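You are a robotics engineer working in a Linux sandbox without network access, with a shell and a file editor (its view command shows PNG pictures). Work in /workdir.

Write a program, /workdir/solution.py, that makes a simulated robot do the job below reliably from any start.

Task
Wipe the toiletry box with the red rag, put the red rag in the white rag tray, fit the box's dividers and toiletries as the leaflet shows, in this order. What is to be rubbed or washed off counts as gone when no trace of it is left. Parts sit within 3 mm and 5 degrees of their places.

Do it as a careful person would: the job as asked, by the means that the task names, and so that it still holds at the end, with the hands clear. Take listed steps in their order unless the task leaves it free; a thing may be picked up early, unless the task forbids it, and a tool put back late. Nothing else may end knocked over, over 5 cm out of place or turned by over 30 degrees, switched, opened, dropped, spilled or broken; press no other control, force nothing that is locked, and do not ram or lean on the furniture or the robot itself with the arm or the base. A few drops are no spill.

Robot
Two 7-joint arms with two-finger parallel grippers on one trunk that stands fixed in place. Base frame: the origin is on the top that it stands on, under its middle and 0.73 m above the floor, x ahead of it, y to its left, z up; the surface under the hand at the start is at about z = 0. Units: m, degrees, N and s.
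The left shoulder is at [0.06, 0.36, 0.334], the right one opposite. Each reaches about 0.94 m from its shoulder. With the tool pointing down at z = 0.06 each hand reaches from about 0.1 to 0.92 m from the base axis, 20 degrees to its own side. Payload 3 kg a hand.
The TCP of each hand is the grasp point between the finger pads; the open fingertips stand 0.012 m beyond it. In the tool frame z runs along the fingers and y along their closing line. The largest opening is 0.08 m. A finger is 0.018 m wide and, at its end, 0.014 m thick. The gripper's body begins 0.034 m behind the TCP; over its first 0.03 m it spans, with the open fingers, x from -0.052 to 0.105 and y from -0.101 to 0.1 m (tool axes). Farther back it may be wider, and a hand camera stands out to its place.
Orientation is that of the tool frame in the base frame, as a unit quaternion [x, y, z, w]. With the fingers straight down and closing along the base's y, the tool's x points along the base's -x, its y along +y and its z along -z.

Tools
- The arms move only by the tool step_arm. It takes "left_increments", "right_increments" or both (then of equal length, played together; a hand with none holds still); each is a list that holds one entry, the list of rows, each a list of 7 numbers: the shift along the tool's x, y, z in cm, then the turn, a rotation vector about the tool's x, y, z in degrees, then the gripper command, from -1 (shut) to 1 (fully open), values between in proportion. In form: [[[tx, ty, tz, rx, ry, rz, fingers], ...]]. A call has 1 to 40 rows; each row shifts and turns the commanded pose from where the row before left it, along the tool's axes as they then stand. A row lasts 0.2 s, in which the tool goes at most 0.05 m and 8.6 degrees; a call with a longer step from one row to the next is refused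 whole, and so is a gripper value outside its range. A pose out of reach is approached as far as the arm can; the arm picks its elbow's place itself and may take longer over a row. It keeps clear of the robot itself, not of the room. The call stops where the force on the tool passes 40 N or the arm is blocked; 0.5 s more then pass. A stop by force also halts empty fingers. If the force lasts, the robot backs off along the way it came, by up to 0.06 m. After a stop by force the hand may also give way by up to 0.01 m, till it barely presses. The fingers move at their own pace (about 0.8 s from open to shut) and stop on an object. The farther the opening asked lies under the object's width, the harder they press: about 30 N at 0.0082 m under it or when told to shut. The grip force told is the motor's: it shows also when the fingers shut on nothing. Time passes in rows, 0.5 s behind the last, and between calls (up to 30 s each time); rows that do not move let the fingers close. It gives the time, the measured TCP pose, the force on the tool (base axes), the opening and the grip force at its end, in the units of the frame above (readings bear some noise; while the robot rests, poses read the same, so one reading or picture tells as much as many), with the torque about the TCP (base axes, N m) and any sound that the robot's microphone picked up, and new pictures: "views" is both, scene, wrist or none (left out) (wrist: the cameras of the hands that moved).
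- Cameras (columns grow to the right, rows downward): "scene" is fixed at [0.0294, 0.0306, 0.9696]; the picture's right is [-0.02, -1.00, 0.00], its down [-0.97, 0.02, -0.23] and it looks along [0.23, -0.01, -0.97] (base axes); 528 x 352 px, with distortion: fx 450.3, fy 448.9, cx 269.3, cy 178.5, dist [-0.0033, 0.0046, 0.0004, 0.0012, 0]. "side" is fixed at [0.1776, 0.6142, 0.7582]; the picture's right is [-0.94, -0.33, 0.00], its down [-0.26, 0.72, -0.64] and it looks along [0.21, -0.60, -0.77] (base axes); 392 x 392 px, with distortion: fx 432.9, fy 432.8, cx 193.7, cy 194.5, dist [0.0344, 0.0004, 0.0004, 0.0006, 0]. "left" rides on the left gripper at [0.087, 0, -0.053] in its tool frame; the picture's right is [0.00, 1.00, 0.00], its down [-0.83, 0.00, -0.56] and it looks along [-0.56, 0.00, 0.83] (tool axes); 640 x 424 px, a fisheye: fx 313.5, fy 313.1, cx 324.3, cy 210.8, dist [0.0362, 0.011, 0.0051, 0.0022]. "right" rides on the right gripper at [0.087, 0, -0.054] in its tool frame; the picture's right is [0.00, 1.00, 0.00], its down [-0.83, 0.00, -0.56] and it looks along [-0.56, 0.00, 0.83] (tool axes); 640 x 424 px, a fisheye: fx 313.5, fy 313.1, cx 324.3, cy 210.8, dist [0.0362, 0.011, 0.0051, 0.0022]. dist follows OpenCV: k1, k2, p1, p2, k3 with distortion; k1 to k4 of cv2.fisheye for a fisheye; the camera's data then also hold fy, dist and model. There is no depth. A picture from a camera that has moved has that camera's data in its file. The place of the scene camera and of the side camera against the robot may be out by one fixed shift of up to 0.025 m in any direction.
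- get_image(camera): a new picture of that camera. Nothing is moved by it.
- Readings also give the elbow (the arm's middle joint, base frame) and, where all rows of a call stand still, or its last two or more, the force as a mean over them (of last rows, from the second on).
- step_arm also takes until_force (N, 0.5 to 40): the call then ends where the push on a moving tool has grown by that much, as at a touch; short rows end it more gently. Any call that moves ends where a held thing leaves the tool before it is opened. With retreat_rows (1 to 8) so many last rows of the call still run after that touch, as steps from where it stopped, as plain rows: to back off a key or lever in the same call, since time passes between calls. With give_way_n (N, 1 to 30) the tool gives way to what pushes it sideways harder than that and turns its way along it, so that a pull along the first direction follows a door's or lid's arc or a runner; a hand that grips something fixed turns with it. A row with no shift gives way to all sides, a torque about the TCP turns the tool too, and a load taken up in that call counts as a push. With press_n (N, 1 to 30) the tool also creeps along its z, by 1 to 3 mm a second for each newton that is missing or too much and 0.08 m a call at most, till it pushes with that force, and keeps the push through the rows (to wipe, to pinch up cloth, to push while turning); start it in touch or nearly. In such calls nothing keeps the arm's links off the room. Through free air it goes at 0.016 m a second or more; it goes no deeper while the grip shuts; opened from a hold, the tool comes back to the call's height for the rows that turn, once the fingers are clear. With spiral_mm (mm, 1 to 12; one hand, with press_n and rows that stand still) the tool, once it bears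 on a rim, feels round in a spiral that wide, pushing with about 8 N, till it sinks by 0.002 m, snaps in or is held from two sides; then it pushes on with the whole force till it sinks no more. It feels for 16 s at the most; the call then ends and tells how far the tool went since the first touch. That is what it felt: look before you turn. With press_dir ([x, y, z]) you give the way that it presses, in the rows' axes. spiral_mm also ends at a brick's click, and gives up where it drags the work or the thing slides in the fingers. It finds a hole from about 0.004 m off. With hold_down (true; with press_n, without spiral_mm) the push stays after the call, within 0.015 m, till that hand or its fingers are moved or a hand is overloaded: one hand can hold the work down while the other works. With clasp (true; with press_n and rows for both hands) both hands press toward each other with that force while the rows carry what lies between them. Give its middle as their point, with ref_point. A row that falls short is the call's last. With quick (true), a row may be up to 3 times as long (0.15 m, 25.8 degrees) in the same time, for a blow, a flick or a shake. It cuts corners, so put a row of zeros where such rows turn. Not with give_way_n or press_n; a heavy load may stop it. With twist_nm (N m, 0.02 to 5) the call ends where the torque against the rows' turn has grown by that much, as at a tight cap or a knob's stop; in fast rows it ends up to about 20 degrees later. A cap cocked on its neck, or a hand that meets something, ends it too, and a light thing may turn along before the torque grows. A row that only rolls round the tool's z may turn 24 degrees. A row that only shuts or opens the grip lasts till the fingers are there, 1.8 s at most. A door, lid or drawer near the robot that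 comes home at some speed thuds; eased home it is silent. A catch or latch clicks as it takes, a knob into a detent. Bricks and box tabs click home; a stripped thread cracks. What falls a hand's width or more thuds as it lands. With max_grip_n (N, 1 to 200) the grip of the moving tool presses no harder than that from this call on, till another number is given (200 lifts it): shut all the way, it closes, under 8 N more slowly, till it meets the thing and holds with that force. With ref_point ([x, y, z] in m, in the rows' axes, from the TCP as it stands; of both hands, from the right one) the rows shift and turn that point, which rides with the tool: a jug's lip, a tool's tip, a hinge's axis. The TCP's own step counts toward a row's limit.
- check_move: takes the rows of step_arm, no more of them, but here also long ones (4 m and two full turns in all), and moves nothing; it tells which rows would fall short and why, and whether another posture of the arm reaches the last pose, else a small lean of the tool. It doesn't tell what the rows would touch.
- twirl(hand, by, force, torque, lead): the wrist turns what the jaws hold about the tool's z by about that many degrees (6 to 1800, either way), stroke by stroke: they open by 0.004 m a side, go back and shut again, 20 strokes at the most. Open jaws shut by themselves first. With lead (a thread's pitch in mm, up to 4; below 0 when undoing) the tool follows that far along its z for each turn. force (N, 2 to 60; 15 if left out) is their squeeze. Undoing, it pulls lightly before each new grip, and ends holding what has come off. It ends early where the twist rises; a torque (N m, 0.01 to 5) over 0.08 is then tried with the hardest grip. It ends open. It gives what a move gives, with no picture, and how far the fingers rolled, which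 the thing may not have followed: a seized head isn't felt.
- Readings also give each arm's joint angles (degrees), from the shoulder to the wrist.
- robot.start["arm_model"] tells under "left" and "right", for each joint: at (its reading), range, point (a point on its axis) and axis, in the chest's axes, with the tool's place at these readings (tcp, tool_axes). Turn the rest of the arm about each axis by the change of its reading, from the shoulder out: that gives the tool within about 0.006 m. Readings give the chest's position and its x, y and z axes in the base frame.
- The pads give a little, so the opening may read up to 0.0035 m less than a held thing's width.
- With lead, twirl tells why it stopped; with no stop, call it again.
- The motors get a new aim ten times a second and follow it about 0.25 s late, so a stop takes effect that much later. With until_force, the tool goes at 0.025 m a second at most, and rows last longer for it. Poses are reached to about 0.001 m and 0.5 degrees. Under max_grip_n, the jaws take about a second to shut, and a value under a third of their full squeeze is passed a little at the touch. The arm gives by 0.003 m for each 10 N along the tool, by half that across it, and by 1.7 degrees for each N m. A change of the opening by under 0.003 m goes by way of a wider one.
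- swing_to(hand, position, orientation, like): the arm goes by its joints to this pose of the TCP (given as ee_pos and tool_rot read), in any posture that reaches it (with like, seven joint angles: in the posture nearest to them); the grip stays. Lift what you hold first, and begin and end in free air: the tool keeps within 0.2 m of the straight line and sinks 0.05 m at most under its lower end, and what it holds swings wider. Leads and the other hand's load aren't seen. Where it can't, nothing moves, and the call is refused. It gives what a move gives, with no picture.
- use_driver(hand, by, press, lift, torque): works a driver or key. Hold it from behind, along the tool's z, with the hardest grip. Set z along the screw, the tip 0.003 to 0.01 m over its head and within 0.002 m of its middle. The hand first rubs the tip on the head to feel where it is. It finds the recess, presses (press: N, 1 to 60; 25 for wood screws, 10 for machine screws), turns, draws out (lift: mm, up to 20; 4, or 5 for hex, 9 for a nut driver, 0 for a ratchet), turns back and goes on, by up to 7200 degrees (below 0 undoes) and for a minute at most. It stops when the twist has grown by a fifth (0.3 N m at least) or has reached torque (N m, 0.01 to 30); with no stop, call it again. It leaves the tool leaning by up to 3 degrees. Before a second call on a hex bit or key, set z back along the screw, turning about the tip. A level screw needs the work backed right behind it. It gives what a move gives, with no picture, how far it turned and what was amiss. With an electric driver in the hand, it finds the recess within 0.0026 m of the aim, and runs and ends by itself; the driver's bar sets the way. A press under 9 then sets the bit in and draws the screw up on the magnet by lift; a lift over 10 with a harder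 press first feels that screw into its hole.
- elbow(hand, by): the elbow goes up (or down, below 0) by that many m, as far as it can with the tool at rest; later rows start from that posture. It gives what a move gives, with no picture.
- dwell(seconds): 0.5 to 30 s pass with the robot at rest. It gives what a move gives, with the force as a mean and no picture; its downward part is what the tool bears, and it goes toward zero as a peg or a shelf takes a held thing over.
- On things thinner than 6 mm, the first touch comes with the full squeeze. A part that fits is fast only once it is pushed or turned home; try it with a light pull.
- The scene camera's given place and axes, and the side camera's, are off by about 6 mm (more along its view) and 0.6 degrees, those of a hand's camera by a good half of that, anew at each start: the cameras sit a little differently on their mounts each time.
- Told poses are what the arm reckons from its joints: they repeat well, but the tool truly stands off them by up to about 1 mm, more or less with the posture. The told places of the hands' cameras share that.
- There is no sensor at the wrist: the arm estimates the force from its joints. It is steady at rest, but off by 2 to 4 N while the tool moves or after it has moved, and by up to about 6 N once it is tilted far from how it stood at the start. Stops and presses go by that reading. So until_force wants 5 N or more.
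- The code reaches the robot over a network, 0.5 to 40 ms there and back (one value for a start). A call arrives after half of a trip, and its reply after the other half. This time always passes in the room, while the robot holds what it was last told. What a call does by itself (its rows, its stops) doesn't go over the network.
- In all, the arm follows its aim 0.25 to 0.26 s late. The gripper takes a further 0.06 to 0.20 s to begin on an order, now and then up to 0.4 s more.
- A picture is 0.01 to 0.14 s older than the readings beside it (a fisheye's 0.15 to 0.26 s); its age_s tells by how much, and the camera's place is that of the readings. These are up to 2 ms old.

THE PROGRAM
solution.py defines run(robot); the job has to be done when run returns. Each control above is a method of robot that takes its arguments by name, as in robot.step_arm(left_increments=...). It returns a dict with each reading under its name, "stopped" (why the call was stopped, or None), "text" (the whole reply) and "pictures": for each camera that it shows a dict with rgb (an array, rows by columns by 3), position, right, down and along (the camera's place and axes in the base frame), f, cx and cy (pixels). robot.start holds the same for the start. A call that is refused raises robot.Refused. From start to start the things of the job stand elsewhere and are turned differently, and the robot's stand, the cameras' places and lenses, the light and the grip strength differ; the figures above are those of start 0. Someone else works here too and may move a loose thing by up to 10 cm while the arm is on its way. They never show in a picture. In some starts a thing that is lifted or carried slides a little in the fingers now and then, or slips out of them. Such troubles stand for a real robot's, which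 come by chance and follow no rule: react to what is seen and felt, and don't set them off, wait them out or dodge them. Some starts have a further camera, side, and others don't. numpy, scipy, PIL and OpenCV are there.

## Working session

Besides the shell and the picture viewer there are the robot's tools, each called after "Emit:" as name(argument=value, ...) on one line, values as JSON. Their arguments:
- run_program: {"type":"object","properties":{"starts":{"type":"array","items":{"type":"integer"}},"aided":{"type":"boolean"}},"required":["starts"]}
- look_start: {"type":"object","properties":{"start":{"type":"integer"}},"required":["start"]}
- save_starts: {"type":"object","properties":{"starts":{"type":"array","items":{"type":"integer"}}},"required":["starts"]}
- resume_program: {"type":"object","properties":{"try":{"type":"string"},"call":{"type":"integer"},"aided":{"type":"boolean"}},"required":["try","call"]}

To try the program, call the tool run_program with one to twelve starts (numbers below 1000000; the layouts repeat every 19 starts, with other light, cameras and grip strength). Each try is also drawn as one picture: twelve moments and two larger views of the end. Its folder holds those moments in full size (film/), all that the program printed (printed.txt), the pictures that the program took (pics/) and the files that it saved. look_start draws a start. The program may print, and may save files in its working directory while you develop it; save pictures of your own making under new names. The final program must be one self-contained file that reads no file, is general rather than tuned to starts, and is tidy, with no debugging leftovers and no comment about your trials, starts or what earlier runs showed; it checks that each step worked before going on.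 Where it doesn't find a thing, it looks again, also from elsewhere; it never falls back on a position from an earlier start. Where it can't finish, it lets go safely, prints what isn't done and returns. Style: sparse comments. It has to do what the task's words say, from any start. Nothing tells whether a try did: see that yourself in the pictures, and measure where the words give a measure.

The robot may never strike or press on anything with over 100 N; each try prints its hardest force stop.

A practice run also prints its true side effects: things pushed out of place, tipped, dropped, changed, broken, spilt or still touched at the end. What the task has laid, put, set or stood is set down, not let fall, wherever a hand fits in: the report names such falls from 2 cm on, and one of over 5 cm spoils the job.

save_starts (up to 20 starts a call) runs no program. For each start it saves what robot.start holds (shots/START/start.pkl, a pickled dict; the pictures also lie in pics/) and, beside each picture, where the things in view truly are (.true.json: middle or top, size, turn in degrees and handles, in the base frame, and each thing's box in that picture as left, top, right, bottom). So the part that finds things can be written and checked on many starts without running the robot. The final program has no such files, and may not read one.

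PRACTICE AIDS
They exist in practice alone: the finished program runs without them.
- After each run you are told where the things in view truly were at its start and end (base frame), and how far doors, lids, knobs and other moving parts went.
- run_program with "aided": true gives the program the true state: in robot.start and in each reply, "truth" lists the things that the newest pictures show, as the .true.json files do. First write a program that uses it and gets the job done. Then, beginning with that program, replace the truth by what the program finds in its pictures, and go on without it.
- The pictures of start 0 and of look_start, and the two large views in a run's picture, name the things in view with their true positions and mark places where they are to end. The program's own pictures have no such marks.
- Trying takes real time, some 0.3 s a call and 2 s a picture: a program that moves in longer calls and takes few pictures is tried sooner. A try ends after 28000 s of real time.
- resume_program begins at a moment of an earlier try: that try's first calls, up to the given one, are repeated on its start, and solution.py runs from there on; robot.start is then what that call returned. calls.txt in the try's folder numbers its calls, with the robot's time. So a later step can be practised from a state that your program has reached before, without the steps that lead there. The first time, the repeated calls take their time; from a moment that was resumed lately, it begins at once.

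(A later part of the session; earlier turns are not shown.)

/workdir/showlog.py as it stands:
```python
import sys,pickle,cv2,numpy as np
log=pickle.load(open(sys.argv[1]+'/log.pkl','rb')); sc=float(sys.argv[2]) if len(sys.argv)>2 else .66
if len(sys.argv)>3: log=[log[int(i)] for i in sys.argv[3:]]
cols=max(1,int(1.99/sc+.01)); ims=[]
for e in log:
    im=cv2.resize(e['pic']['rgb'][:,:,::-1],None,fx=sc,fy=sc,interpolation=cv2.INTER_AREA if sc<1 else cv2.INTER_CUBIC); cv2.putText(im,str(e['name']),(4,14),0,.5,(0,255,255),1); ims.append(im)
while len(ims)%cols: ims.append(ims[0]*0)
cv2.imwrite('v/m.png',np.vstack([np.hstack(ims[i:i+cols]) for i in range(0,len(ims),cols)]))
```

Emit:
run_program(starts=[76,77,78,79,80,81,83,84,87,88,89,90])

```text
start 76: the program ran to its end; ended at 737 s after 484 calls; force stops 0; side effects: none; picture: runs/035_start76/film.png
truly, at the start (base frame, m): red rag middle [0.255, 0.262, 0.016], its own corners [[0.189, 0.319, 0.001], [0.195, 0.27, 0.001], [0.317, 0.179, 0.001], [0.317, 0.321, 0.003]], 42% lying open; toiletry box middle [0.232, 0.005, 0.04], turned 8.0 degrees; white rag tray top [0.39, 0.295, 0.004], turned -91.0 degrees; short divider middle [0.285, -0.129, 0.03], turned -7.0 degrees; short divider middle [0.281, -0.169, 0.03], turned -7.0 degrees; long divider middle [0.276, -0.209, 0.03], turned -7.0 degrees; toner bottle middle [0.319, -0.285, 0.069], turned 85.0 degrees; lotion bottle middle [0.407, -0.053, 0.055], turned 87.0 degrees; balm pot middle [0.184, -0.281, 0.034], turned -88.0 degrees; ring peg middle [0.385, -0.37, 0.028], turned -90.0 degrees; ring peg middle [0.385, -0.41, 0.028], turned -90.0 degrees; ring peg middle [0.385, -0.45, 0.028], turned -90.0 degrees; cubby leaflet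 middle [0.569, -0.58, 0.133], turned -90.0 degrees; toiletry leaflet middle [0.577, 0.017, 0.133], turned -90.0 degrees; wedge key middle [0.386, -0.486, 0.024], turned 0.0 degrees; fittings block middle [0.385, -0.49, 0.011], turned -90.0 degrees
truly, at the end (base frame, m): red rag middle [0.393, 0.313, 0.021], its own corners [[0.427, 0.308, 0.005], [0.353, 0.359, 0.005], [0.382, 0.237, 0.013], [0.431, 0.285, 0.005]], 25% lying open; toiletry box middle [0.228, 0.006, 0.04], turned 8.0 degrees; white rag tray top [0.39, 0.295, 0.004], turned -91.0 degrees; short divider middle [0.194, 0.001, 0.028], turned -82.0 degrees; short divider middle [0.262, 0.01, 0.028], turned 98.0 degrees; long divider middle [0.228, 0.006, 0.028], turned 8.0 degrees; toner bottle middle [0.154, 0.029, 0.075], turned 98.0 degrees; lotion bottle middle [0.294, 0.048, 0.061], turned 5.0 degrees; balm pot middle [0.232, -0.027, 0.04], turned 45.0 degrees; low wall middle [0.24, -0.58, 0.049], turned 0.0 degrees; low wall middle [0.24, -0.54, 0.049], turned 0.0 degrees; upper divider middle [0.24, -0.46, 0.068], turned 0.0 degrees; drawer knob middle [0.385, -0.563, 0.028], turned 90.0 degrees; drawer knob middle [0.385, -0.61, 0.028], turned 90.0 degrees; low wall middle [0.24, -0.5, 0.049], turned 0.0 degrees; tall side middle [0.24, -0.42, 0.081], turned 0.0 degrees
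Trying again: the balm pot slipped out
Trying again: the balm pot slipped out
clock 732, 63 pictures

start 77: the program ran to its end; ended at 495 s after 272 calls; force stops 0; side effects: none; picture: runs/035_start77/film.png
truly, at the start (base frame, m): red rag middle [0.255, 0.312, 0.017], its own corners [[0.19, 0.368, 0.001], [0.195, 0.32, 0.001], [0.314, 0.228, 0.001], [0.308, 0.384, 0.016]], 43% lying open; toiletry box middle [0.203, 0.1, 0.04], turned 11.0 degrees; white rag tray top [0.385, 0.315, 0.004], turned -90.0 degrees; short divider middle [0.197, -0.045, 0.03], turned -9.0 degrees; short divider middle [0.191, -0.084, 0.03], turned -9.0 degrees; long divider middle [0.185, -0.124, 0.03], turned -9.0 degrees; toner bottle middle [0.357, -0.242, 0.069], turned -148.0 degrees; lotion bottle middle [0.43, -0.174, 0.055], turned -163.0 degrees; balm pot middle [0.061, -0.218, 0.034], turned 136.0 degrees; light switch rocker middle [0.685, 0.4, 0.463], turned to 7.0 degrees (shut -7.0, open 7.0); toiletry leaflet middle [0.571, 0.152, 0.133], turned -90.0 degrees; white rag tray middle [0.385, 0.315, 0.013], turned -90.0 degrees; ring peg middle [0.385, -0.32, 0.028], turned -90.0 degrees; ring peg middle [0.385, -0.36, 0.028], turned -90.0 degrees; ring peg middle [0.385, -0.4, 0.028], turned -90.0 degrees
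truly, at the end (base frame, m): red rag middle [0.382, 0.331, 0.024], its own corners [[0.39, 0.355, 0.007], [0.359, 0.324, 0.006], [0.425, 0.282, 0.005], [0.414, 0.307, 0.006]], 21% lying open; toiletry box middle [0.205, 0.102, 0.04], turned 11.0 degrees; white rag tray top [0.385, 0.315, 0.004], turned -90.0 degrees; short divider middle [0.238, 0.109, 0.028], turned -79.0 degrees; short divider middle [0.17, 0.096, 0.028], turned -79.0 degrees; long divider middle [0.204, 0.102, 0.028], turned 11.0 degrees; toner bottle middle [0.13, 0.122, 0.075], turned 101.0 degrees; lotion bottle middle [0.268, 0.148, 0.061], turned -77.0 degrees; balm pot middle [0.211, 0.07, 0.04], turned 132.0 degrees; low wall middle [0.24, -0.53, 0.049], turned 0.0 degrees; drawer knob middle [0.385, -0.56, 0.028], turned 90.0 degrees; light switch rocker middle [0.685, 0.4, 0.463], turned to 7.0 degrees (shut -7.0, open 7.0); low wall middle [0.24, -0.49, 0.049], turned 0.0 degrees; drawer knob middle [0.385, -0.513, 0.028], turned 90.0 degrees; low wall middle [0.24, -0.45, 0.049], turned 0.0 degrees; upper divider middle [0.24, -0.41, 0.068], turned 0.0 degrees
truly, parts that move: light switch rocker turns from -7 (shut) to 7 (open) degrees: 7 at the start, 7 to 7 on the way, 7 at the end
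clock 491, 48 pictures

start 78: the program ran to its end; ended at 567 s after 321 calls; force stops 0; side effects: none; picture: runs/035_start78/film.png
truly, at the start (base frame, m): red rag middle [0.306, 0.261, 0.017], its own corners [[0.24, 0.317, 0.001], [0.245, 0.27, 0.001], [0.367, 0.178, 0.001], [0.36, 0.331, 0.01]], 42% lying open; toiletry box middle [0.248, 0.027, 0.04], turned -167.0 degrees; white rag tray top [0.438, 0.26, 0.004], turned -90.0 degrees; short divider middle [0.329, -0.151, 0.03], turned -10.0 degrees; short divider middle [0.322, -0.19, 0.03], turned -10.0 degrees; long divider middle [0.315, -0.23, 0.03], turned -10.0 degrees; toner bottle middle [0.471, -0.172, 0.069], turned 147.0 degrees; lotion bottle middle [0.539, -0.286, 0.055], turned -116.0 degrees; balm pot middle [0.33, -0.317, 0.034], turned -3.0 degrees; ring peg middle [0.435, -0.37, 0.028], turned -90.0 degrees; ring peg middle [0.435, -0.41, 0.028], turned -90.0 degrees; toiletry leaflet middle [0.629, 0.03, 0.133], turned -90.0 degrees; ring peg middle [0.435, -0.45, 0.028], turned -90.0 degrees; white rag tray middle [0.438, 0.26, 0.013], turned -90.0 degrees; tall side middle [0.29, -0.38, 0.081], turned 0.0 degrees; tall side middle [0.29, -0.42, 0.081], turned 0.0 degrees
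truly, at the end (base frame, m): red rag middle [0.433, 0.251, 0.021], its own corners [[0.405, 0.28, 0.007], [0.448, 0.204, 0.005], [0.455, 0.324, 0.005], [0.432, 0.283, 0.005]], 25% lying open; toiletry box middle [0.247, 0.021, 0.04], turned -166.0 degrees; white rag tray top [0.438, 0.26, 0.004], turned -90.0 degrees; short divider middle [0.214, 0.013, 0.028], turned 104.0 degrees; short divider middle [0.281, 0.029, 0.028], turned 104.0 degrees; long divider middle [0.247, 0.021, 0.028], turned 14.0 degrees; toner bottle middle [0.324, 0.006, 0.075], turned -166.0 degrees; lotion bottle middle [0.186, -0.027, 0.061], turned 92.0 degrees; balm pot middle [0.239, 0.053, 0.04], turned -37.0 degrees; low wall middle [0.29, -0.58, 0.049], turned 0.0 degrees; low wall middle [0.29, -0.54, 0.049], turned 0.0 degrees; upper divider middle [0.29, -0.46, 0.068], turned 0.0 degrees; low wall middle [0.29, -0.5, 0.049], turned 0.0 degrees; tall side middle [0.29, -0.42, 0.081], turned 0.0 degrees; drawer knob middle [0.435, -0.563, 0.028], turned 90.0 degrees; drawer knob middle [0.435, -0.61, 0.028], turned 90.0 degrees
clock 563, 53 pictures

start 79: the program ran to its end; ended at 667 s after 566 calls; force stops 0; side effects: none; picture: runs/035_start79/film.png
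truly, at the start (base frame, m): red rag middle [0.305, 0.262, 0.016], its own corners [[0.239, 0.319, 0.001], [0.245, 0.27, 0.001], [0.367, 0.179, 0.001], [0.367, 0.322, 0.003]], 42% lying open; toiletry box middle [0.268, 0.056, 0.04], turned -92.0 degrees; white rag tray top [0.441, 0.318, 0.004], turned -87.0 degrees; short divider middle [0.356, -0.178, 0.03], turned 1.0 degrees; short divider middle [0.356, -0.218, 0.03], turned 1.0 degrees; long divider middle [0.357, -0.258, 0.03], turned 1.0 degrees; toner bottle middle [0.374, -0.097, 0.069], turned 11.0 degrees; lotion bottle middle [0.214, -0.315, 0.055], turned -128.0 degrees; balm pot middle [0.251, -0.111, 0.034], turned 14.0 degrees; toiletry leaflet middle [0.629, 0.03, 0.133], turned -90.0 degrees; white rag tray middle [0.441, 0.318, 0.013], turned -87.0 degrees; ring peg middle [0.435, -0.37, 0.028], turned -90.0 degrees; divider holder middle [0.356, -0.218, 0.01], turned 1.0 degrees
truly, at the end (base frame, m): red rag middle [0.439, 0.32, 0.019], its own corners [[0.41, 0.333, 0.005], [0.424, 0.267, 0.009], [0.46, 0.382, 0.005], [0.397, 0.374, 0.005]], 28% lying open; toiletry box middle [0.27, 0.058, 0.04], turned -91.0 degrees; white rag tray top [0.441, 0.318, 0.004], turned -87.0 degrees; short divider middle [0.271, 0.092, 0.028], turned -1.0 degrees; short divider middle [0.269, 0.023, 0.028], turned -1.0 degrees; long divider middle [0.27, 0.057, 0.028], turned -91.0 degrees; toner bottle middle [0.305, 0.126, 0.075], turned -2.0 degrees; lotion bottle middle [0.3, -0.013, 0.061], turned -9.0 degrees; balm pot middle [0.238, 0.058, 0.04], turned 28.0 degrees; low wall middle [0.29, -0.58, 0.049], turned 0.0 degrees; low wall middle [0.29, -0.54, 0.049], turned 0.0 degrees; upper divider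 middle [0.29, -0.46, 0.068], turned 0.0 degrees; low wall middle [0.29, -0.5, 0.049], turned 0.0 degrees; tall side middle [0.29, -0.42, 0.081], turned 0.0 degrees; drawer knob middle [0.435, -0.563, 0.028], turned 90.0 degrees; drawer knob middle [0.435, -0.61, 0.028], turned 90.0 degrees
Trying again: no way to carry the lotion bottle with this hold
Trying again: no clear way for the arm
Trying again: no way to carry the lotion bottle with this hold
Trying again: no way to carry the toner bottle with this hold
clock 663, 57 pictures

start 80: the program ran to its end; ended at 221 s after 133 calls; force stops 0; side effects: none; picture: runs/035_start80/film.png
truly, at the start (base frame, m): red rag middle [0.306, 0.362, 0.016], its own corners [[0.238, 0.418, 0.001], [0.245, 0.37, 0.001], [0.366, 0.278, 0.001], [0.37, 0.42, 0.002]], 42% lying open; toiletry box middle [0.205, 0.142, 0.04], turned -21.0 degrees; white rag tray top [0.44, 0.357, 0.004], turned -92.0 degrees; short divider middle [0.234, -0.012, 0.03], turned 4.0 degrees; short divider middle [0.237, -0.052, 0.03], turned 4.0 degrees; long divider middle [0.24, -0.092, 0.03], turned 4.0 degrees; toner bottle middle [0.187, -0.229, 0.069], turned 48.0 degrees; lotion bottle middle [0.396, -0.194, 0.055], turned 121.0 degrees; balm pot middle [0.419, 0.057, 0.034], turned -70.0 degrees; toiletry leaflet middle [0.629, 0.131, 0.133], turned -90.0 degrees; white rag tray middle [0.44, 0.357, 0.013], turned -92.0 degrees; ring peg middle [0.435, -0.27, 0.028], turned -90.0 degrees; address label middle [0.28, 0.8, 0.075], turned -90.0 degrees; ring peg middle [0.435, -0.31, 0.028], turned -90.0 degrees; label feeder middle [0.306, 0.8, 0.038], turned -90.0 degrees
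truly, at the end (base frame, m): red rag middle [0.306, 0.362, 0.016], its own corners [[0.238, 0.418, 0.001], [0.245, 0.37, 0.001], [0.366, 0.278, 0.001], [0.37, 0.42, 0.002]], 42% lying open; toiletry box middle [0.205, 0.142, 0.04], turned -21.0 degrees; white rag tray top [0.44, 0.357, 0.004], turned -92.0 degrees; short divider middle [0.234, -0.012, 0.03], turned 4.0 degrees; short divider middle [0.237, -0.052, 0.03], turned 4.0 degrees; long divider middle [0.24, -0.092, 0.03], turned 4.0 degrees; toner bottle middle [0.187, -0.229, 0.069], turned 48.0 degrees; lotion bottle middle [0.396, -0.194, 0.055], turned 121.0 degrees; balm pot middle [0.419, 0.057, 0.034], turned -70.0 degrees; low wall middle [0.29, -0.48, 0.049], turned 0.0 degrees; low wall middle [0.29, -0.44, 0.049], turned 0.0 degrees; drawer knob middle [0.435, -0.51, 0.028], turned 90.0 degrees; drawer knob middle [0.435, -0.463, 0.028], turned 90.0 degrees; low wall middle [0.29, -0.4, 0.049], turned 0.0 degrees; cubby base middle [0.382, -0.68, 0.009], turned -90.0 degrees; upper divider middle [0.29, -0.36, 0.068], turned 0.0 degrees
Stopped: the rag tray is not to be found. Not done: look the table over; wipe the box; put the rag in its tray; fit the first short divider; fit the second short divider; fit the long divider; fit the balm pot; fit the lotion bottle; fit the toner bottle; check the balm pot; check the lotion bottle
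clock 218, 33 pictures

start 81: the program ran to its end; ended at 560 s after 300 calls; force stops 0; side effects: none; picture: runs/035_start81/film.png
truly, at the start (base frame, m): red rag middle [0.305, 0.362, 0.017], its own corners [[0.24, 0.418, 0.001], [0.245, 0.37, 0.001], [0.364, 0.278, 0.001], [0.358, 0.434, 0.016]], 43% lying open; toiletry box middle [0.366, 0.135, 0.04], turned 21.0 degrees; white rag tray top [0.435, 0.365, 0.004], turned -90.0 degrees; short divider middle [0.358, -0.051, 0.03], turned -1.0 degrees; short divider middle [0.357, -0.091, 0.03], turned -1.0 degrees; long divider middle [0.356, -0.131, 0.03], turned -1.0 degrees; toner bottle middle [0.48, -0.026, 0.069], turned -172.0 degrees; lotion bottle middle [0.474, -0.203, 0.055], turned 100.0 degrees; balm pot middle [0.263, -0.19, 0.034], turned -92.0 degrees; white rag tray middle [0.435, 0.365, 0.013], turned -90.0 degrees; toiletry leaflet middle [0.629, 0.13, 0.133], turned -90.0 degrees; divider holder middle [0.357, -0.091, 0.01], turned -1.0 degrees; ring peg middle [0.435, -0.27, 0.028], turned -90.0 degrees; ring peg middle [0.435, -0.31, 0.028], turned -90.0 degrees; tall side middle [0.29, -0.28, 0.081], turned 0.0 degrees; ring peg middle [0.435, -0.35, 0.028], turned -90.0 degrees
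truly, at the end (base frame, m): red rag middle [0.434, 0.366, 0.024], its own corners [[0.41, 0.347, 0.007], [0.477, 0.344, 0.005], [0.446, 0.425, 0.005], [0.398, 0.364, 0.023]], 29% lying open; toiletry box middle [0.367, 0.137, 0.04], turned 21.0 degrees; white rag tray top [0.435, 0.365, 0.004], turned -90.0 degrees; short divider middle [0.399, 0.149, 0.028], turned -69.0 degrees; short divider middle [0.334, 0.124, 0.028], turned -69.0 degrees; long divider middle [0.367, 0.137, 0.028], turned 21.0 degrees; toner bottle middle [0.289, 0.141, 0.075], turned -68.0 degrees; lotion bottle middle [0.422, 0.192, 0.061], turned 30.0 degrees; balm pot middle [0.379, 0.106, 0.04], turned -118.0 degrees; low wall middle [0.29, -0.48, 0.049], turned 0.0 degrees; low wall middle [0.29, -0.44, 0.049], turned 0.0 degrees; drawer knob middle [0.435, -0.51, 0.028], turned 90.0 degrees; drawer knob middle [0.435, -0.463, 0.028], turned 90.0 degrees; low wall middle [0.29, -0.4, 0.049], turned 0.0 degrees; cubby base middle [0.382, -0.68, 0.009], turned -90.0 degrees; upper divider middle [0.29, -0.36, 0.068], turned 0.0 degrees
Trying again: the rag is not wholly in its tray
clock 556, 51 pictures

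start 83: the program ran to its end; ended at 926 s after 537 calls; force stops 0; side effects: none; picture: runs/035_start83/film.png
truly, at the start (base frame, m): red rag middle [0.305, 0.262, 0.016], its own corners [[0.238, 0.319, 0.001], [0.245, 0.27, 0.001], [0.369, 0.182, 0.001], [0.37, 0.32, 0.001]], 43% lying open; toiletry box middle [0.239, 0.001, 0.04], turned -179.0 degrees; white rag tray top [0.442, 0.251, 0.004], turned -91.0 degrees; short divider middle [0.249, -0.129, 0.03], turned 5.0 degrees; short divider middle [0.252, -0.169, 0.03], turned 5.0 degrees; long divider middle [0.255, -0.209, 0.03], turned 5.0 degrees; toner bottle middle [0.272, -0.287, 0.069], turned 159.0 degrees; lotion bottle middle [0.418, -0.213, 0.055], turned 14.0 degrees; balm pot middle [0.437, -0.104, 0.034], turned 68.0 degrees; toiletry leaflet middle [0.629, 0.03, 0.133], turned -90.0 degrees; ring peg middle [0.435, -0.37, 0.028], turned -90.0 degrees; white rag tray middle [0.442, 0.251, 0.013], turned -91.0 degrees; ring peg middle [0.435, -0.41, 0.028], turned -90.0 degrees; tall side middle [0.29, -0.38, 0.081], turned 0.0 degrees; ring peg middle [0.435, -0.45, 0.028], turned -90.0 degrees; tall side middle [0.29, -0.42, 0.081], turned 0.0 degrees
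truly, at the end (base frame, m): red rag middle [0.441, 0.244, 0.022], its own corners [[0.375, 0.242, 0.026], [0.48, 0.206, 0.005], [0.477, 0.321, 0.02], [0.4, 0.261, 0.005]], 30% lying open; toiletry box middle [0.237, -0.002, 0.04], turned -178.0 degrees; white rag tray top [0.442, 0.251, 0.004], turned -91.0 degrees; short divider middle [0.272, 0.0, 0.028], turned -88.0 degrees; short divider middle [0.203, -0.003, 0.028], turned 92.0 degrees; long divider middle [0.237, -0.002, 0.028], turned 2.0 degrees; toner bottle middle [0.308, -0.031, 0.075], turned -87.0 degrees; lotion bottle middle [0.168, -0.039, 0.061], turned -74.0 degrees; balm pot middle [0.235, 0.031, 0.04], turned 55.0 degrees; low wall middle [0.29, -0.58, 0.049], turned 0.0 degrees; low wall middle [0.29, -0.54, 0.049], turned 0.0 degrees; upper divider middle [0.29, -0.46, 0.068], turned 0.0 degrees; low wall middle [0.29, -0.5, 0.049], turned 0.0 degrees; tall side middle [0.29, -0.42, 0.081], turned 0.0 degrees; drawer knob middle [0.435, -0.563, 0.028], turned 90.0 degrees; drawer knob middle [0.435, -0.61, 0.028], turned 90.0 degrees
Trying again: the long divider slipped out
clock 921, 78 pictures

start 84: the program ran to its end; ended at 549 s after 317 calls; force stops 0; side effects: none; picture: runs/035_start84/film.png
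truly, at the start (base frame, m): red rag middle [0.305, 0.262, 0.017], its own corners [[0.24, 0.318, 0.001], [0.245, 0.27, 0.001], [0.364, 0.178, 0.001], [0.358, 0.334, 0.016]], 43% lying open; toiletry box middle [0.308, -0.008, 0.04], turned 180.0 degrees; white rag tray top [0.435, 0.265, 0.004], turned -90.0 degrees; short divider middle [0.346, -0.138, 0.03], turned 10.0 degrees; short divider middle [0.352, -0.177, 0.03], turned 10.0 degrees; long divider middle [0.359, -0.217, 0.03], turned 10.0 degrees; toner bottle middle [0.153, -0.164, 0.069], turned 39.0 degrees; lotion bottle middle [0.162, -0.245, 0.055], turned -120.0 degrees; balm pot middle [0.272, -0.311, 0.034], turned -77.0 degrees; ring peg middle [0.435, -0.37, 0.028], turned -90.0 degrees; ring peg middle [0.435, -0.41, 0.028], turned -90.0 degrees; toiletry leaflet middle [0.626, 0.003, 0.133], turned -89.0 degrees; ring peg middle [0.435, -0.45, 0.028], turned -90.0 degrees; white rag tray middle [0.435, 0.265, 0.013], turned -90.0 degrees; cubby leaflet middle [0.619, -0.58, 0.133], turned -90.0 degrees; divider holder middle [0.352, -0.177, 0.01], turned 10.0 degrees
truly, at the end (base frame, m): red rag middle [0.437, 0.253, 0.02], its own corners [[0.399, 0.257, 0.011], [0.478, 0.232, 0.005], [0.419, 0.324, 0.005], [0.392, 0.272, 0.005]], 29% lying open; toiletry box middle [0.312, -0.011, 0.04], turned 179.0 degrees; white rag tray top [0.435, 0.265, 0.004], turned -90.0 degrees; short divider middle [0.277, -0.011, 0.028], turned -91.0 degrees; short divider middle [0.346, -0.011, 0.028], turned -91.0 degrees; long divider middle [0.312, -0.011, 0.028], turned -1.0 degrees; toner bottle middle [0.382, -0.044, 0.075], turned -92.0 degrees; lotion bottle middle [0.241, -0.042, 0.061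], turned 104.0 degrees; balm pot middle [0.313, 0.023, 0.04], turned -76.0 degrees; low wall middle [0.29, -0.58, 0.049], turned 0.0 degrees; low wall middle [0.29, -0.54, 0.049], turned 0.0 degrees; upper divider middle [0.29, -0.46, 0.068], turned 0.0 degrees; low wall middle [0.29, -0.5, 0.049], turned 0.0 degrees; tall side middle [0.29, -0.42, 0.081], turned 0.0 degrees; drawer knob middle [0.435, -0.563, 0.028], turned 90.0 degrees; drawer knob middle [0.435, -0.61, 0.028], turned 90.0 degrees
Trying again: the fingers did not get the balm pot
clock 544, 50 pictures

start 87: the program ran to its end; ended at 541 s after 346 calls; force stops 0; side effects: none; picture: runs/035_start87/film.png
truly, at the start (base frame, m): red rag middle [0.305, 0.262, 0.017], its own corners [[0.24, 0.318, 0.001], [0.245, 0.27, 0.001], [0.365, 0.178, 0.001], [0.358, 0.334, 0.016]], 43% lying open; toiletry box middle [0.319, 0.033, 0.04], turned -82.0 degrees; white rag tray top [0.435, 0.265, 0.004], turned -90.0 degrees; short divider middle [0.29, -0.147, 0.03], turned -9.0 degrees; short divider middle [0.284, -0.187, 0.03], turned -9.0 degrees; long divider middle [0.277, -0.226, 0.03], turned -9.0 degrees; toner bottle middle [0.357, -0.315, 0.069], turned -44.0 degrees; lotion bottle middle [0.11, -0.234, 0.055], turned -32.0 degrees; balm pot middle [0.447, -0.221, 0.034], turned 109.0 degrees; toiletry leaflet middle [0.624, 0.008, 0.133], turned -90.0 degrees; white rag tray middle [0.435, 0.265, 0.013], turned -90.0 degrees; ring peg middle [0.435, -0.37, 0.028], turned -90.0 degrees; ring peg middle [0.435, -0.41, 0.028], turned -90.0 degrees; ring peg middle [0.435, -0.45, 0.028], turned -90.0 degrees; cubby leaflet middle [0.619, -0.58, 0.133], turned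 -90.0 degrees; wedge key middle [0.436, -0.486, 0.024], turned 0.0 degrees
truly, at the end (base frame, m): red rag middle [0.448, 0.279, 0.021], its own corners [[0.471, 0.266, 0.005], [0.442, 0.316, 0.01], [0.415, 0.214, 0.005], [0.469, 0.249, 0.005]], 31% lying open; toiletry box middle [0.321, 0.03, 0.04], turned -82.0 degrees; white rag tray top [0.435, 0.265, 0.004], turned -90.0 degrees; short divider middle [0.316, 0.065, 0.028], turned -172.0 degrees; short divider middle [0.326, -0.003, 0.028], turned 8.0 degrees; long divider middle [0.321, 0.031, 0.028], turned 98.0 degrees; toner bottle middle [0.344, 0.105, 0.075], turned -82.0 degrees; lotion bottle middle [0.365, -0.035, 0.061], turned -69.0 degrees; balm pot middle [0.289, 0.026, 0.04], turned 118.0 degrees; low wall middle [0.29, -0.58, 0.049], turned 0.0 degrees; low wall middle [0.29, -0.54, 0.049], turned 0.0 degrees; upper divider middle [0.29, -0.46, 0.068], turned 0.0 degrees; low wall middle [0.29, -0.5, 0.049], turned 0.0 degrees; tall side middle [0.29, -0.42, 0.081], turned 0.0 degrees; drawer knob middle [0.435, -0.563, 0.028], turned 90.0 degrees; drawer knob middle [0.435, -0.61, 0.028], turned 90.0 degrees
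clock 537, 50 pictures

start 88: the program ran to its end; ended at 549 s after 376 calls; force stops 0; side effects: none; picture: runs/035_start88/film.png
truly, at the start (base frame, m): red rag middle [0.305, 0.262, 0.016], its own corners [[0.237, 0.318, 0.001], [0.245, 0.27, 0.001], [0.368, 0.18, 0.001], [0.371, 0.318, 0.001]], 42% lying open; toiletry box middle [0.268, 0.004, 0.04], turned -14.0 degrees; white rag tray top [0.442, 0.291, 0.004], turned -94.0 degrees; short divider middle [0.238, -0.137, 0.03], turned 3.0 degrees; short divider middle [0.241, -0.177, 0.03], turned 3.0 degrees; long divider middle [0.243, -0.217, 0.03], turned 3.0 degrees; toner bottle middle [0.458, -0.17, 0.069], turned -83.0 degrees; lotion bottle middle [0.452, -0.242, 0.055], turned -95.0 degrees; balm pot middle [0.192, -0.289, 0.034], turned -60.0 degrees; toiletry leaflet middle [0.623, -0.035, 0.133], turned -91.0 degrees; ring peg middle [0.435, -0.37, 0.028], turned -90.0 degrees; white rag tray middle [0.442, 0.291, 0.013], turned -94.0 degrees; ring peg middle [0.435, -0.41, 0.028], turned -90.0 degrees; tall side middle [0.29, -0.38, 0.081], turned 0.0 degrees; ring peg middle [0.435, -0.45, 0.028], turned -90.0 degrees; tall side middle [0.29, -0.42, 0.081], turned 0.0 degrees
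truly, at the end (base frame, m): red rag middle [0.454, 0.301, 0.024], its own corners [[0.49, 0.329, 0.006], [0.453, 0.314, 0.005], [0.408, 0.244, 0.005], [0.463, 0.256, 0.005]], 23% lying open; toiletry box middle [0.269, 0.005, 0.04], turned -14.0 degrees; white rag tray top [0.442, 0.291, 0.004], turned -94.0 degrees; short divider middle [0.235, 0.014, 0.028], turned -104.0 degrees; short divider middle [0.302, -0.003, 0.028], turned -104.0 degrees; long divider middle [0.268, 0.005, 0.028], turned -14.0 degrees; toner bottle middle [0.209, 0.055, 0.075], turned -14.0 degrees; lotion bottle middle [0.345, 0.02, 0.061], turned -63.0 degrees; balm pot middle [0.261, -0.027, 0.04], turned -59.0 degrees; low wall middle [0.29, -0.58, 0.049], turned 0.0 degrees; low wall middle [0.29, -0.54, 0.049], turned 0.0 degrees; upper divider middle [0.29, -0.46, 0.068], turned 0.0 degrees; low wall middle [0.29, -0.5, 0.049], turned 0.0 degrees; tall side middle [0.29, -0.42, 0.081], turned 0.0 degrees; drawer knob middle [0.435, -0.563, 0.028], turned 90.0 degrees; drawer knob middle [0.435, -0.61, 0.028], turned 90.0 degrees
clock 544, 50 pictures

start 89: the program ran to its end; ended at 539 s after 285 calls; force stops 0; side effects: none; picture: runs/035_start89/film.png
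truly, at the start (base frame, m): red rag middle [0.305, 0.262, 0.017], its own corners [[0.24, 0.318, 0.001], [0.245, 0.27, 0.001], [0.364, 0.178, 0.001], [0.358, 0.334, 0.016]], 43% lying open; toiletry box middle [0.214, 0.042, 0.04], turned -138.0 degrees; white rag tray top [0.435, 0.265, 0.004], turned -90.0 degrees; short divider middle [0.297, -0.142, 0.03], turned 0.0 degrees; short divider middle [0.297, -0.182, 0.03], turned 0.0 degrees; long divider middle [0.296, -0.222, 0.03], turned 0.0 degrees; toner bottle middle [0.485, -0.057, 0.069], turned -109.0 degrees; lotion bottle middle [0.504, -0.311, 0.055], turned -163.0 degrees; balm pot middle [0.408, -0.281, 0.034], turned -9.0 degrees; white rag tray middle [0.435, 0.265, 0.013], turned -90.0 degrees; toiletry leaflet middle [0.627, 0.049, 0.133], turned -89.0 degrees; ring peg middle [0.435, -0.37, 0.028], turned -90.0 degrees; divider holder middle [0.297, -0.182, 0.01], turned 0.0 degrees; ring peg middle [0.435, -0.41, 0.028], turned -90.0 degrees; tall side middle [0.29, -0.38, 0.081], turned 0.0 degrees; ring peg middle [0.435, -0.45, 0.028], turned -90.0 degrees
truly, at the end (base frame, m): red rag middle [0.441, 0.261, 0.024], its own corners [[0.439, 0.241, 0.01], [0.454, 0.277, 0.005], [0.468, 0.314, 0.011], [0.399, 0.276, 0.007]], 24% lying open; toiletry box middle [0.215, 0.042, 0.04], turned -138.0 degrees; white rag tray top [0.435, 0.265, 0.004], turned -90.0 degrees; short divider middle [0.189, 0.019, 0.028], turned 132.0 degrees; short divider middle [0.24, 0.065, 0.028], turned 132.0 degrees; long divider middle [0.215, 0.042, 0.028], turned -138.0 degrees; toner bottle middle [0.29, 0.064, 0.075], turned -138.0 degrees; lotion bottle middle [0.185, -0.031, 0.061], turned 70.0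 degrees; balm pot middle [0.193, 0.066, 0.04], turned -40.0 degrees; low wall middle [0.29, -0.58, 0.049], turned 0.0 degrees; low wall middle [0.29, -0.54, 0.049], turned 0.0 degrees; upper divider middle [0.29, -0.46, 0.068], turned 0.0 degrees; low wall middle [0.29, -0.5, 0.049], turned 0.0 degrees; tall side middle [0.29, -0.42, 0.081], turned 0.0 degrees; drawer knob middle [0.435, -0.563, 0.028], turned 90.0 degrees; drawer knob middle [0.435, -0.61, 0.028], turned 90.0 degrees
Trying again: the fingers did not get the balm pot
clock 532, 51 pictures

start 90: the program ran to its end; ended at 601 s after 305 calls; force stops 0; side effects: none; picture: runs/035_start90/film.png
truly, at the start (base frame, m): red rag middle [0.255, 0.162, 0.017], its own corners [[0.19, 0.218, 0.001], [0.195, 0.17, 0.001], [0.314, 0.078, 0.001], [0.308, 0.234, 0.016]], 43% lying open; toiletry box middle [0.198, -0.045, 0.04], turned -83.0 degrees; white rag tray top [0.385, 0.165, 0.004], turned -90.0 degrees; short divider middle [0.258, -0.24, 0.03], turned 28.0 degrees; short divider middle [0.277, -0.275, 0.03], turned 28.0 degrees; long divider middle [0.296, -0.31, 0.03], turned 28.0 degrees; toner bottle middle [0.351, -0.123, 0.069], turned 145.0 degrees; lotion bottle middle [0.132, -0.22, 0.055], turned 76.0 degrees; balm pot middle [0.441, -0.35, 0.034], turned -8.0 degrees; toiletry leaflet middle [0.571, -0.048, 0.133], turned -91.0 degrees; white rag tray middle [0.385, 0.165, 0.013], turned -90.0 degrees; ring peg middle [0.385, -0.47, 0.028], turned -90.0 degrees; divider holder middle [0.277, -0.275, 0.01], turned 28.0 degrees; ring peg middle [0.385, -0.51, 0.028], turned -90.0 degrees; tall side middle [0.24, -0.48, 0.081], turned 0.0 degrees;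 ring peg middle [0.385, -0.55, 0.028], turned -90.0 degrees
truly, at the end (base frame, m): red rag middle [0.383, 0.163, 0.022], its own corners [[0.404, 0.177, 0.005], [0.332, 0.174, 0.005], [0.378, 0.123, 0.005], [0.403, 0.128, 0.005]], 27% lying open; toiletry box middle [0.199, -0.045, 0.04], turned -83.0 degrees; white rag tray top [0.385, 0.165, 0.004], turned -90.0 degrees; short divider middle [0.195, -0.011, 0.028], turned -173.0 degrees; short divider middle [0.204, -0.079, 0.028], turned -173.0 degrees; long divider middle [0.199, -0.045, 0.028], turned 97.0 degrees; toner bottle middle [0.225, 0.029, 0.075], turned 97.0 degrees; lotion bottle middle [0.241, -0.11, 0.061], turned 53.0 degrees; balm pot middle [0.167, -0.049, 0.04], turned 45.0 degrees; upper divider middle [0.24, -0.56, 0.068], turned 0.0 degrees; tall side middle [0.24, -0.52, 0.081], turned 0.0 degrees; tall side middle [0.24, -0.48, 0.081], turned 0.0 degrees; low wall middle [0.24, -0.6, 0.049], turned 0.0 degrees; low wall middle [0.24, -0.64, 0.049], turned 0.0 degrees; ring peg middle [0.385, -0.55, 0.028], turned -90.0 degrees; address label middle [0.23, 0.6, 0.075], turned -90.0 degrees
Trying again: the rag is not wholly in its tray
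clock 596, 51 pictures
```

```bash
cd /workdir; cp -r src src_035; grep -v "check " runs/035_start80/trace.txt | cut -c1-110 | head -32; sed -n '/^class Tray/,/^class Divider/p' src/e_things.py; python3 showlog.py runs/035_start80 0.66 2 9 16 17 18 19
```

```text
     park  ->  left [-22.9 -26.8   0.9 139.3  -2.8  82.3 -11.4]
t7 snap 0 survey<get_ready right [ 402.2 -220.1  357.1] [ 0. 34.  0.] w79.9 
t10 snap 1 survey<get_ready right [341.3  20.1 327.3] [ 0. 34.  0.] w79.9 
     park  ->  right [-35.5 -25.5  -1.2 138.5  -3.2  81.9 -10.8]
t18 snap 2 survey<get_ready left [401.7 360.2 357.2] [ 0. 34.  0.] w79.9 
t26 snap 3 look_at<view left [ 519.1 -380.7  257.8] [-195.   34.    0.] w79.9 
t28 snap 4 look_at<view left [ 516.5 -381.   256.5] [-195.   34.    0.] w79.9 
     park  ->  left [-32.1 -26.9   9.2 138.9   0.   82.5 -14.4]
t42 snap 5 look_at<view right [ 534.7 -388.3  266.6] [170.  22.   0.] w79.9 
t44 snap 6 look_at<view right [ 534.5 -388.2  268.3] [170.  22.   0.] w79.9 
t69 snap 7 survey<get_ready right [ 462.9 -299.2  337.1] [ 0. 34.  0.] w79.9 
t72 snap 8 survey<get_ready right [401.1 -60.5 306.8] [ 0. 34.  0.] w79.9 
     park  ->  right [-25.5 -26.5  -9.9 138.7  -6.7  82.3  -7. ]
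t78 snap 9 survey<get_ready left [461.8 279.3 338.3] [ 0. 34.  0.] w79.9 
t85 snap 10 look_at<view left [ 514.6 -285.7  300.9] [45. 22.  0.] w79.9 
t86 snap 11 look_at<view left [ 515.2 -285.8  297.1] [45. 22.  0.] w79.9 
     park  ->  left [-20.6 -26.8  -1.2 139.5  -3.6  82.3 -10.7]
t95 snap 12 look_at<view right [ 514.5 -303.4  298.6] [-55.  22.   0.] w79.9 
t97 snap 13 look_at<view right [ 513.3 -303.8  297.5] [-55.  22.   0.] w79.9 
t119 snap 14 survey<get_ready right [ 431.8 -130.2  337.3] [ 0. 34.  0.] w79.9 
t122 snap 15 survey<get_ready right [371.4 110.1 308.2] [ 0. 34.  0.] w79.9 
     park  ->  right [-23.2 -25.7 -11.7 137.9  -7.3  82.7  -6.1]
t128 snap 16 survey<get_ready left [432.3 449.8 337.8] [-0. 34.  0.] w79.9 
t135 snap 17 look_at<calibrate left [198.5 111.4 226.9] [-118.3   34.     0. ] w79.9 
t140 snap 18 look_at<calibrate left [258.8 156.9 227.4] [11.7 34.   0. ] w79.9 
     park  ->  left [-20.3 -27.1  -1.7 139.7  -3.6  82.2 -10.5]
t149 snap 19 look_at<calibrate right [215.1 150.7 200.8] [137.7  10.    0. ] w79.9 
t154 snap 20 look_at<calibrate right [259.5 154.2 227.4] [ 7.7 34.   0. ] w79.9 
     confirm toiletry box   -> True -
     locate toiletry box  -> True -
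     locate rag tray  -> False 
t160 snap 21 survey<search right [ 401.8 -220.6  356.9] [ 0. 34.  0.] w79.9 
class Tray(Thing):
    L, W, RIM = 0.09, 0.07, 0.025
    blocks = [([-L, -W, 0], [L, W, 0.004]), ([-L, -W, 0], [L, 0.006 - W, RIM]), ([-L, W - 0.006, 0], [L, W, RIM]),
              ([-L, -W, 0], [0.006 - L, W, RIM]), ([L - 0.006, -W, 0], [L, W, RIM])]
    yaws = range(0, 180, 3)
    symmetry = 180
    least_score = 0.45

    def pattern(self):
        return [('white', 0.022, frame_of(0.083, 0.063), 0.6), ('white', 0.01, frame_of(0.07, 0.05), 0.1),
                ('white', 0.022, frame_of(0.098, 0.078), -0.3), ('table', 0.022, frame_of(0.098, 0.078), 0.3)]

    def edges(self, eye, fine):
        x, y, z = self.L, self.W, self.RIM
        return [e for s in (-1, 1) for e in (edge([-0.07, s * y, z], [0.07, s * y, z], -s * Y, 16, 'white'),
                                             edge([s * x, -0.05, z], [s * x, 0.05, z], -s * X, 12, 'white'))]
```

View /workdir/v/m.png

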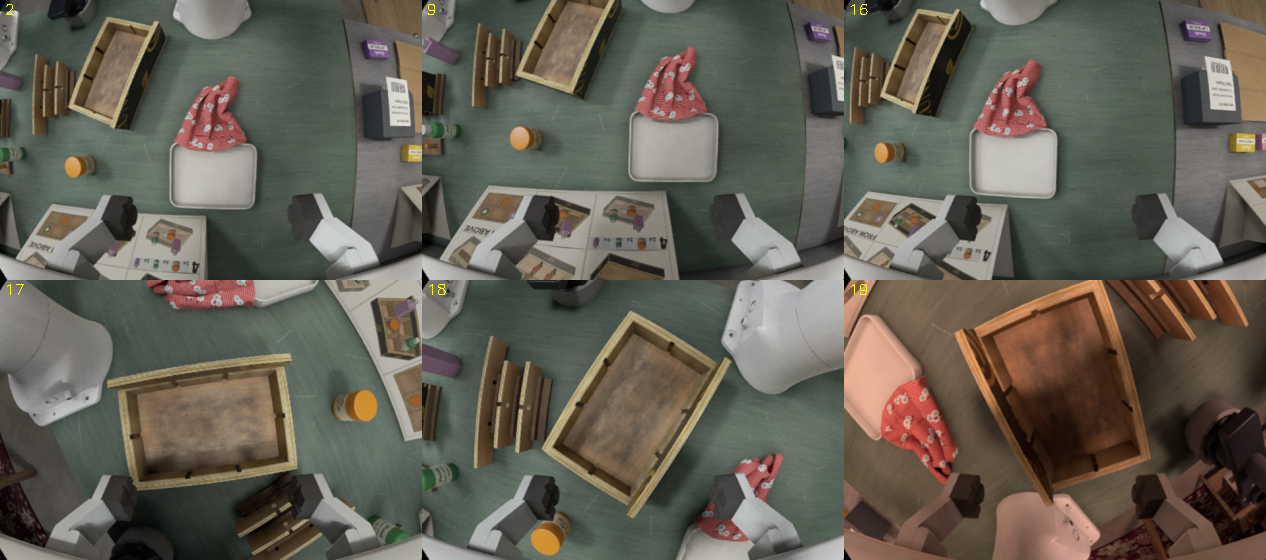

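Emit:
save_starts(starts=[200,201,202,203,204,205,206,207,208,209,210,211,212,213,214,215,216,217,218,219])

```text
shots/200: start.pkl, pics/000_scene.true.json, pics/000_right.true.json, pics/000_left.true.json, pics/000_side.true.json
shots/201: start.pkl, pics/000_scene.true.json, pics/000_right.true.json, pics/000_left.true.json, pics/000_side.true.json
shots/202: start.pkl, pics/000_scene.true.json, pics/000_right.true.json, pics/000_left.true.json, pics/000_side.true.json
shots/203: start.pkl, pics/000_scene.true.json, pics/000_right.true.json, pics/000_left.true.json, pics/000_side.true.json
shots/204: start.pkl, pics/000_scene.true.json, pics/000_right.true.json, pics/000_left.true.json, pics/000_side.true.json
shots/205: start.pkl, pics/000_scene.true.json, pics/000_right.true.json, pics/000_left.true.json, pics/000_side.true.json
shots/206: start.pkl, pics/000_scene.true.json, pics/000_right.true.json, pics/000_left.true.json, pics/000_side.true.json
shots/207: start.pkl, pics/000_scene.true.json, pics/000_right.true.json, pics/000_left.true.json, pics/000_side.true.json
shots/208: start.pkl, pics/000_scene.true.json, pics/000_right.true.json, pics/000_left.true.json, pics/000_side.true.json
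shots/209: start.pkl, pics/000_scene.true.json, pics/000_right.true.json, pics/000_left.true.json, pics/000_side.true.json
shots/210: start.pkl, pics/000_scene.true.json, pics/000_right.true.json, pics/000_left.true.json, pics/000_side.true.json
shots/211: start.pkl, pics/000_scene.true.json, pics/000_right.true.json, pics/000_left.true.json, pics/000_side.true.json
shots/212: start.pkl, pics/000_scene.true.json, pics/000_right.true.json, pics/000_left.true.json, pics/000_side.true.json
shots/213: start.pkl, pics/000_scene.true.json, pics/000_right.true.json, pics/000_left.true.json, pics/000_side.true.json
shots/214: start.pkl, pics/000_scene.true.json, pics/000_right.true.json, pics/000_left.true.json, pics/000_side.true.json
shots/215: start.pkl, pics/000_scene.true.json, pics/000_right.true.json, pics/000_left.true.json, pics/000_side.true.json
shots/216: start.pkl, pics/000_scene.true.json, pics/000_right.true.json, pics/000_left.true.json, pics/000_side.true.json
shots/217: start.pkl, pics/000_scene.true.json, pics/000_right.true.json, pics/000_left.true.json, pics/000_side.true.json
shots/218: start.pkl, pics/000_scene.true.json, pics/000_right.true.json, pics/000_left.true.json, pics/000_side.true.json
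shots/219: start.pkl, pics/000_scene.true.json, pics/000_right.true.json, pics/000_left.true.json, pics/000_side.true.json
```

```bash
cd /workdir; ls shots | tr '\n' ' '; python3 showlog.py runs/035_start80 0.66 0 1 5 12 20 2
```

```text
0 1 10 11 12 13 14 15 16 17 18 2 200 201 202 203 204 205 206 207 208 209 210 211 212 213 214 215 216 217 218 219 3 4 5 6 7 8 9 
```

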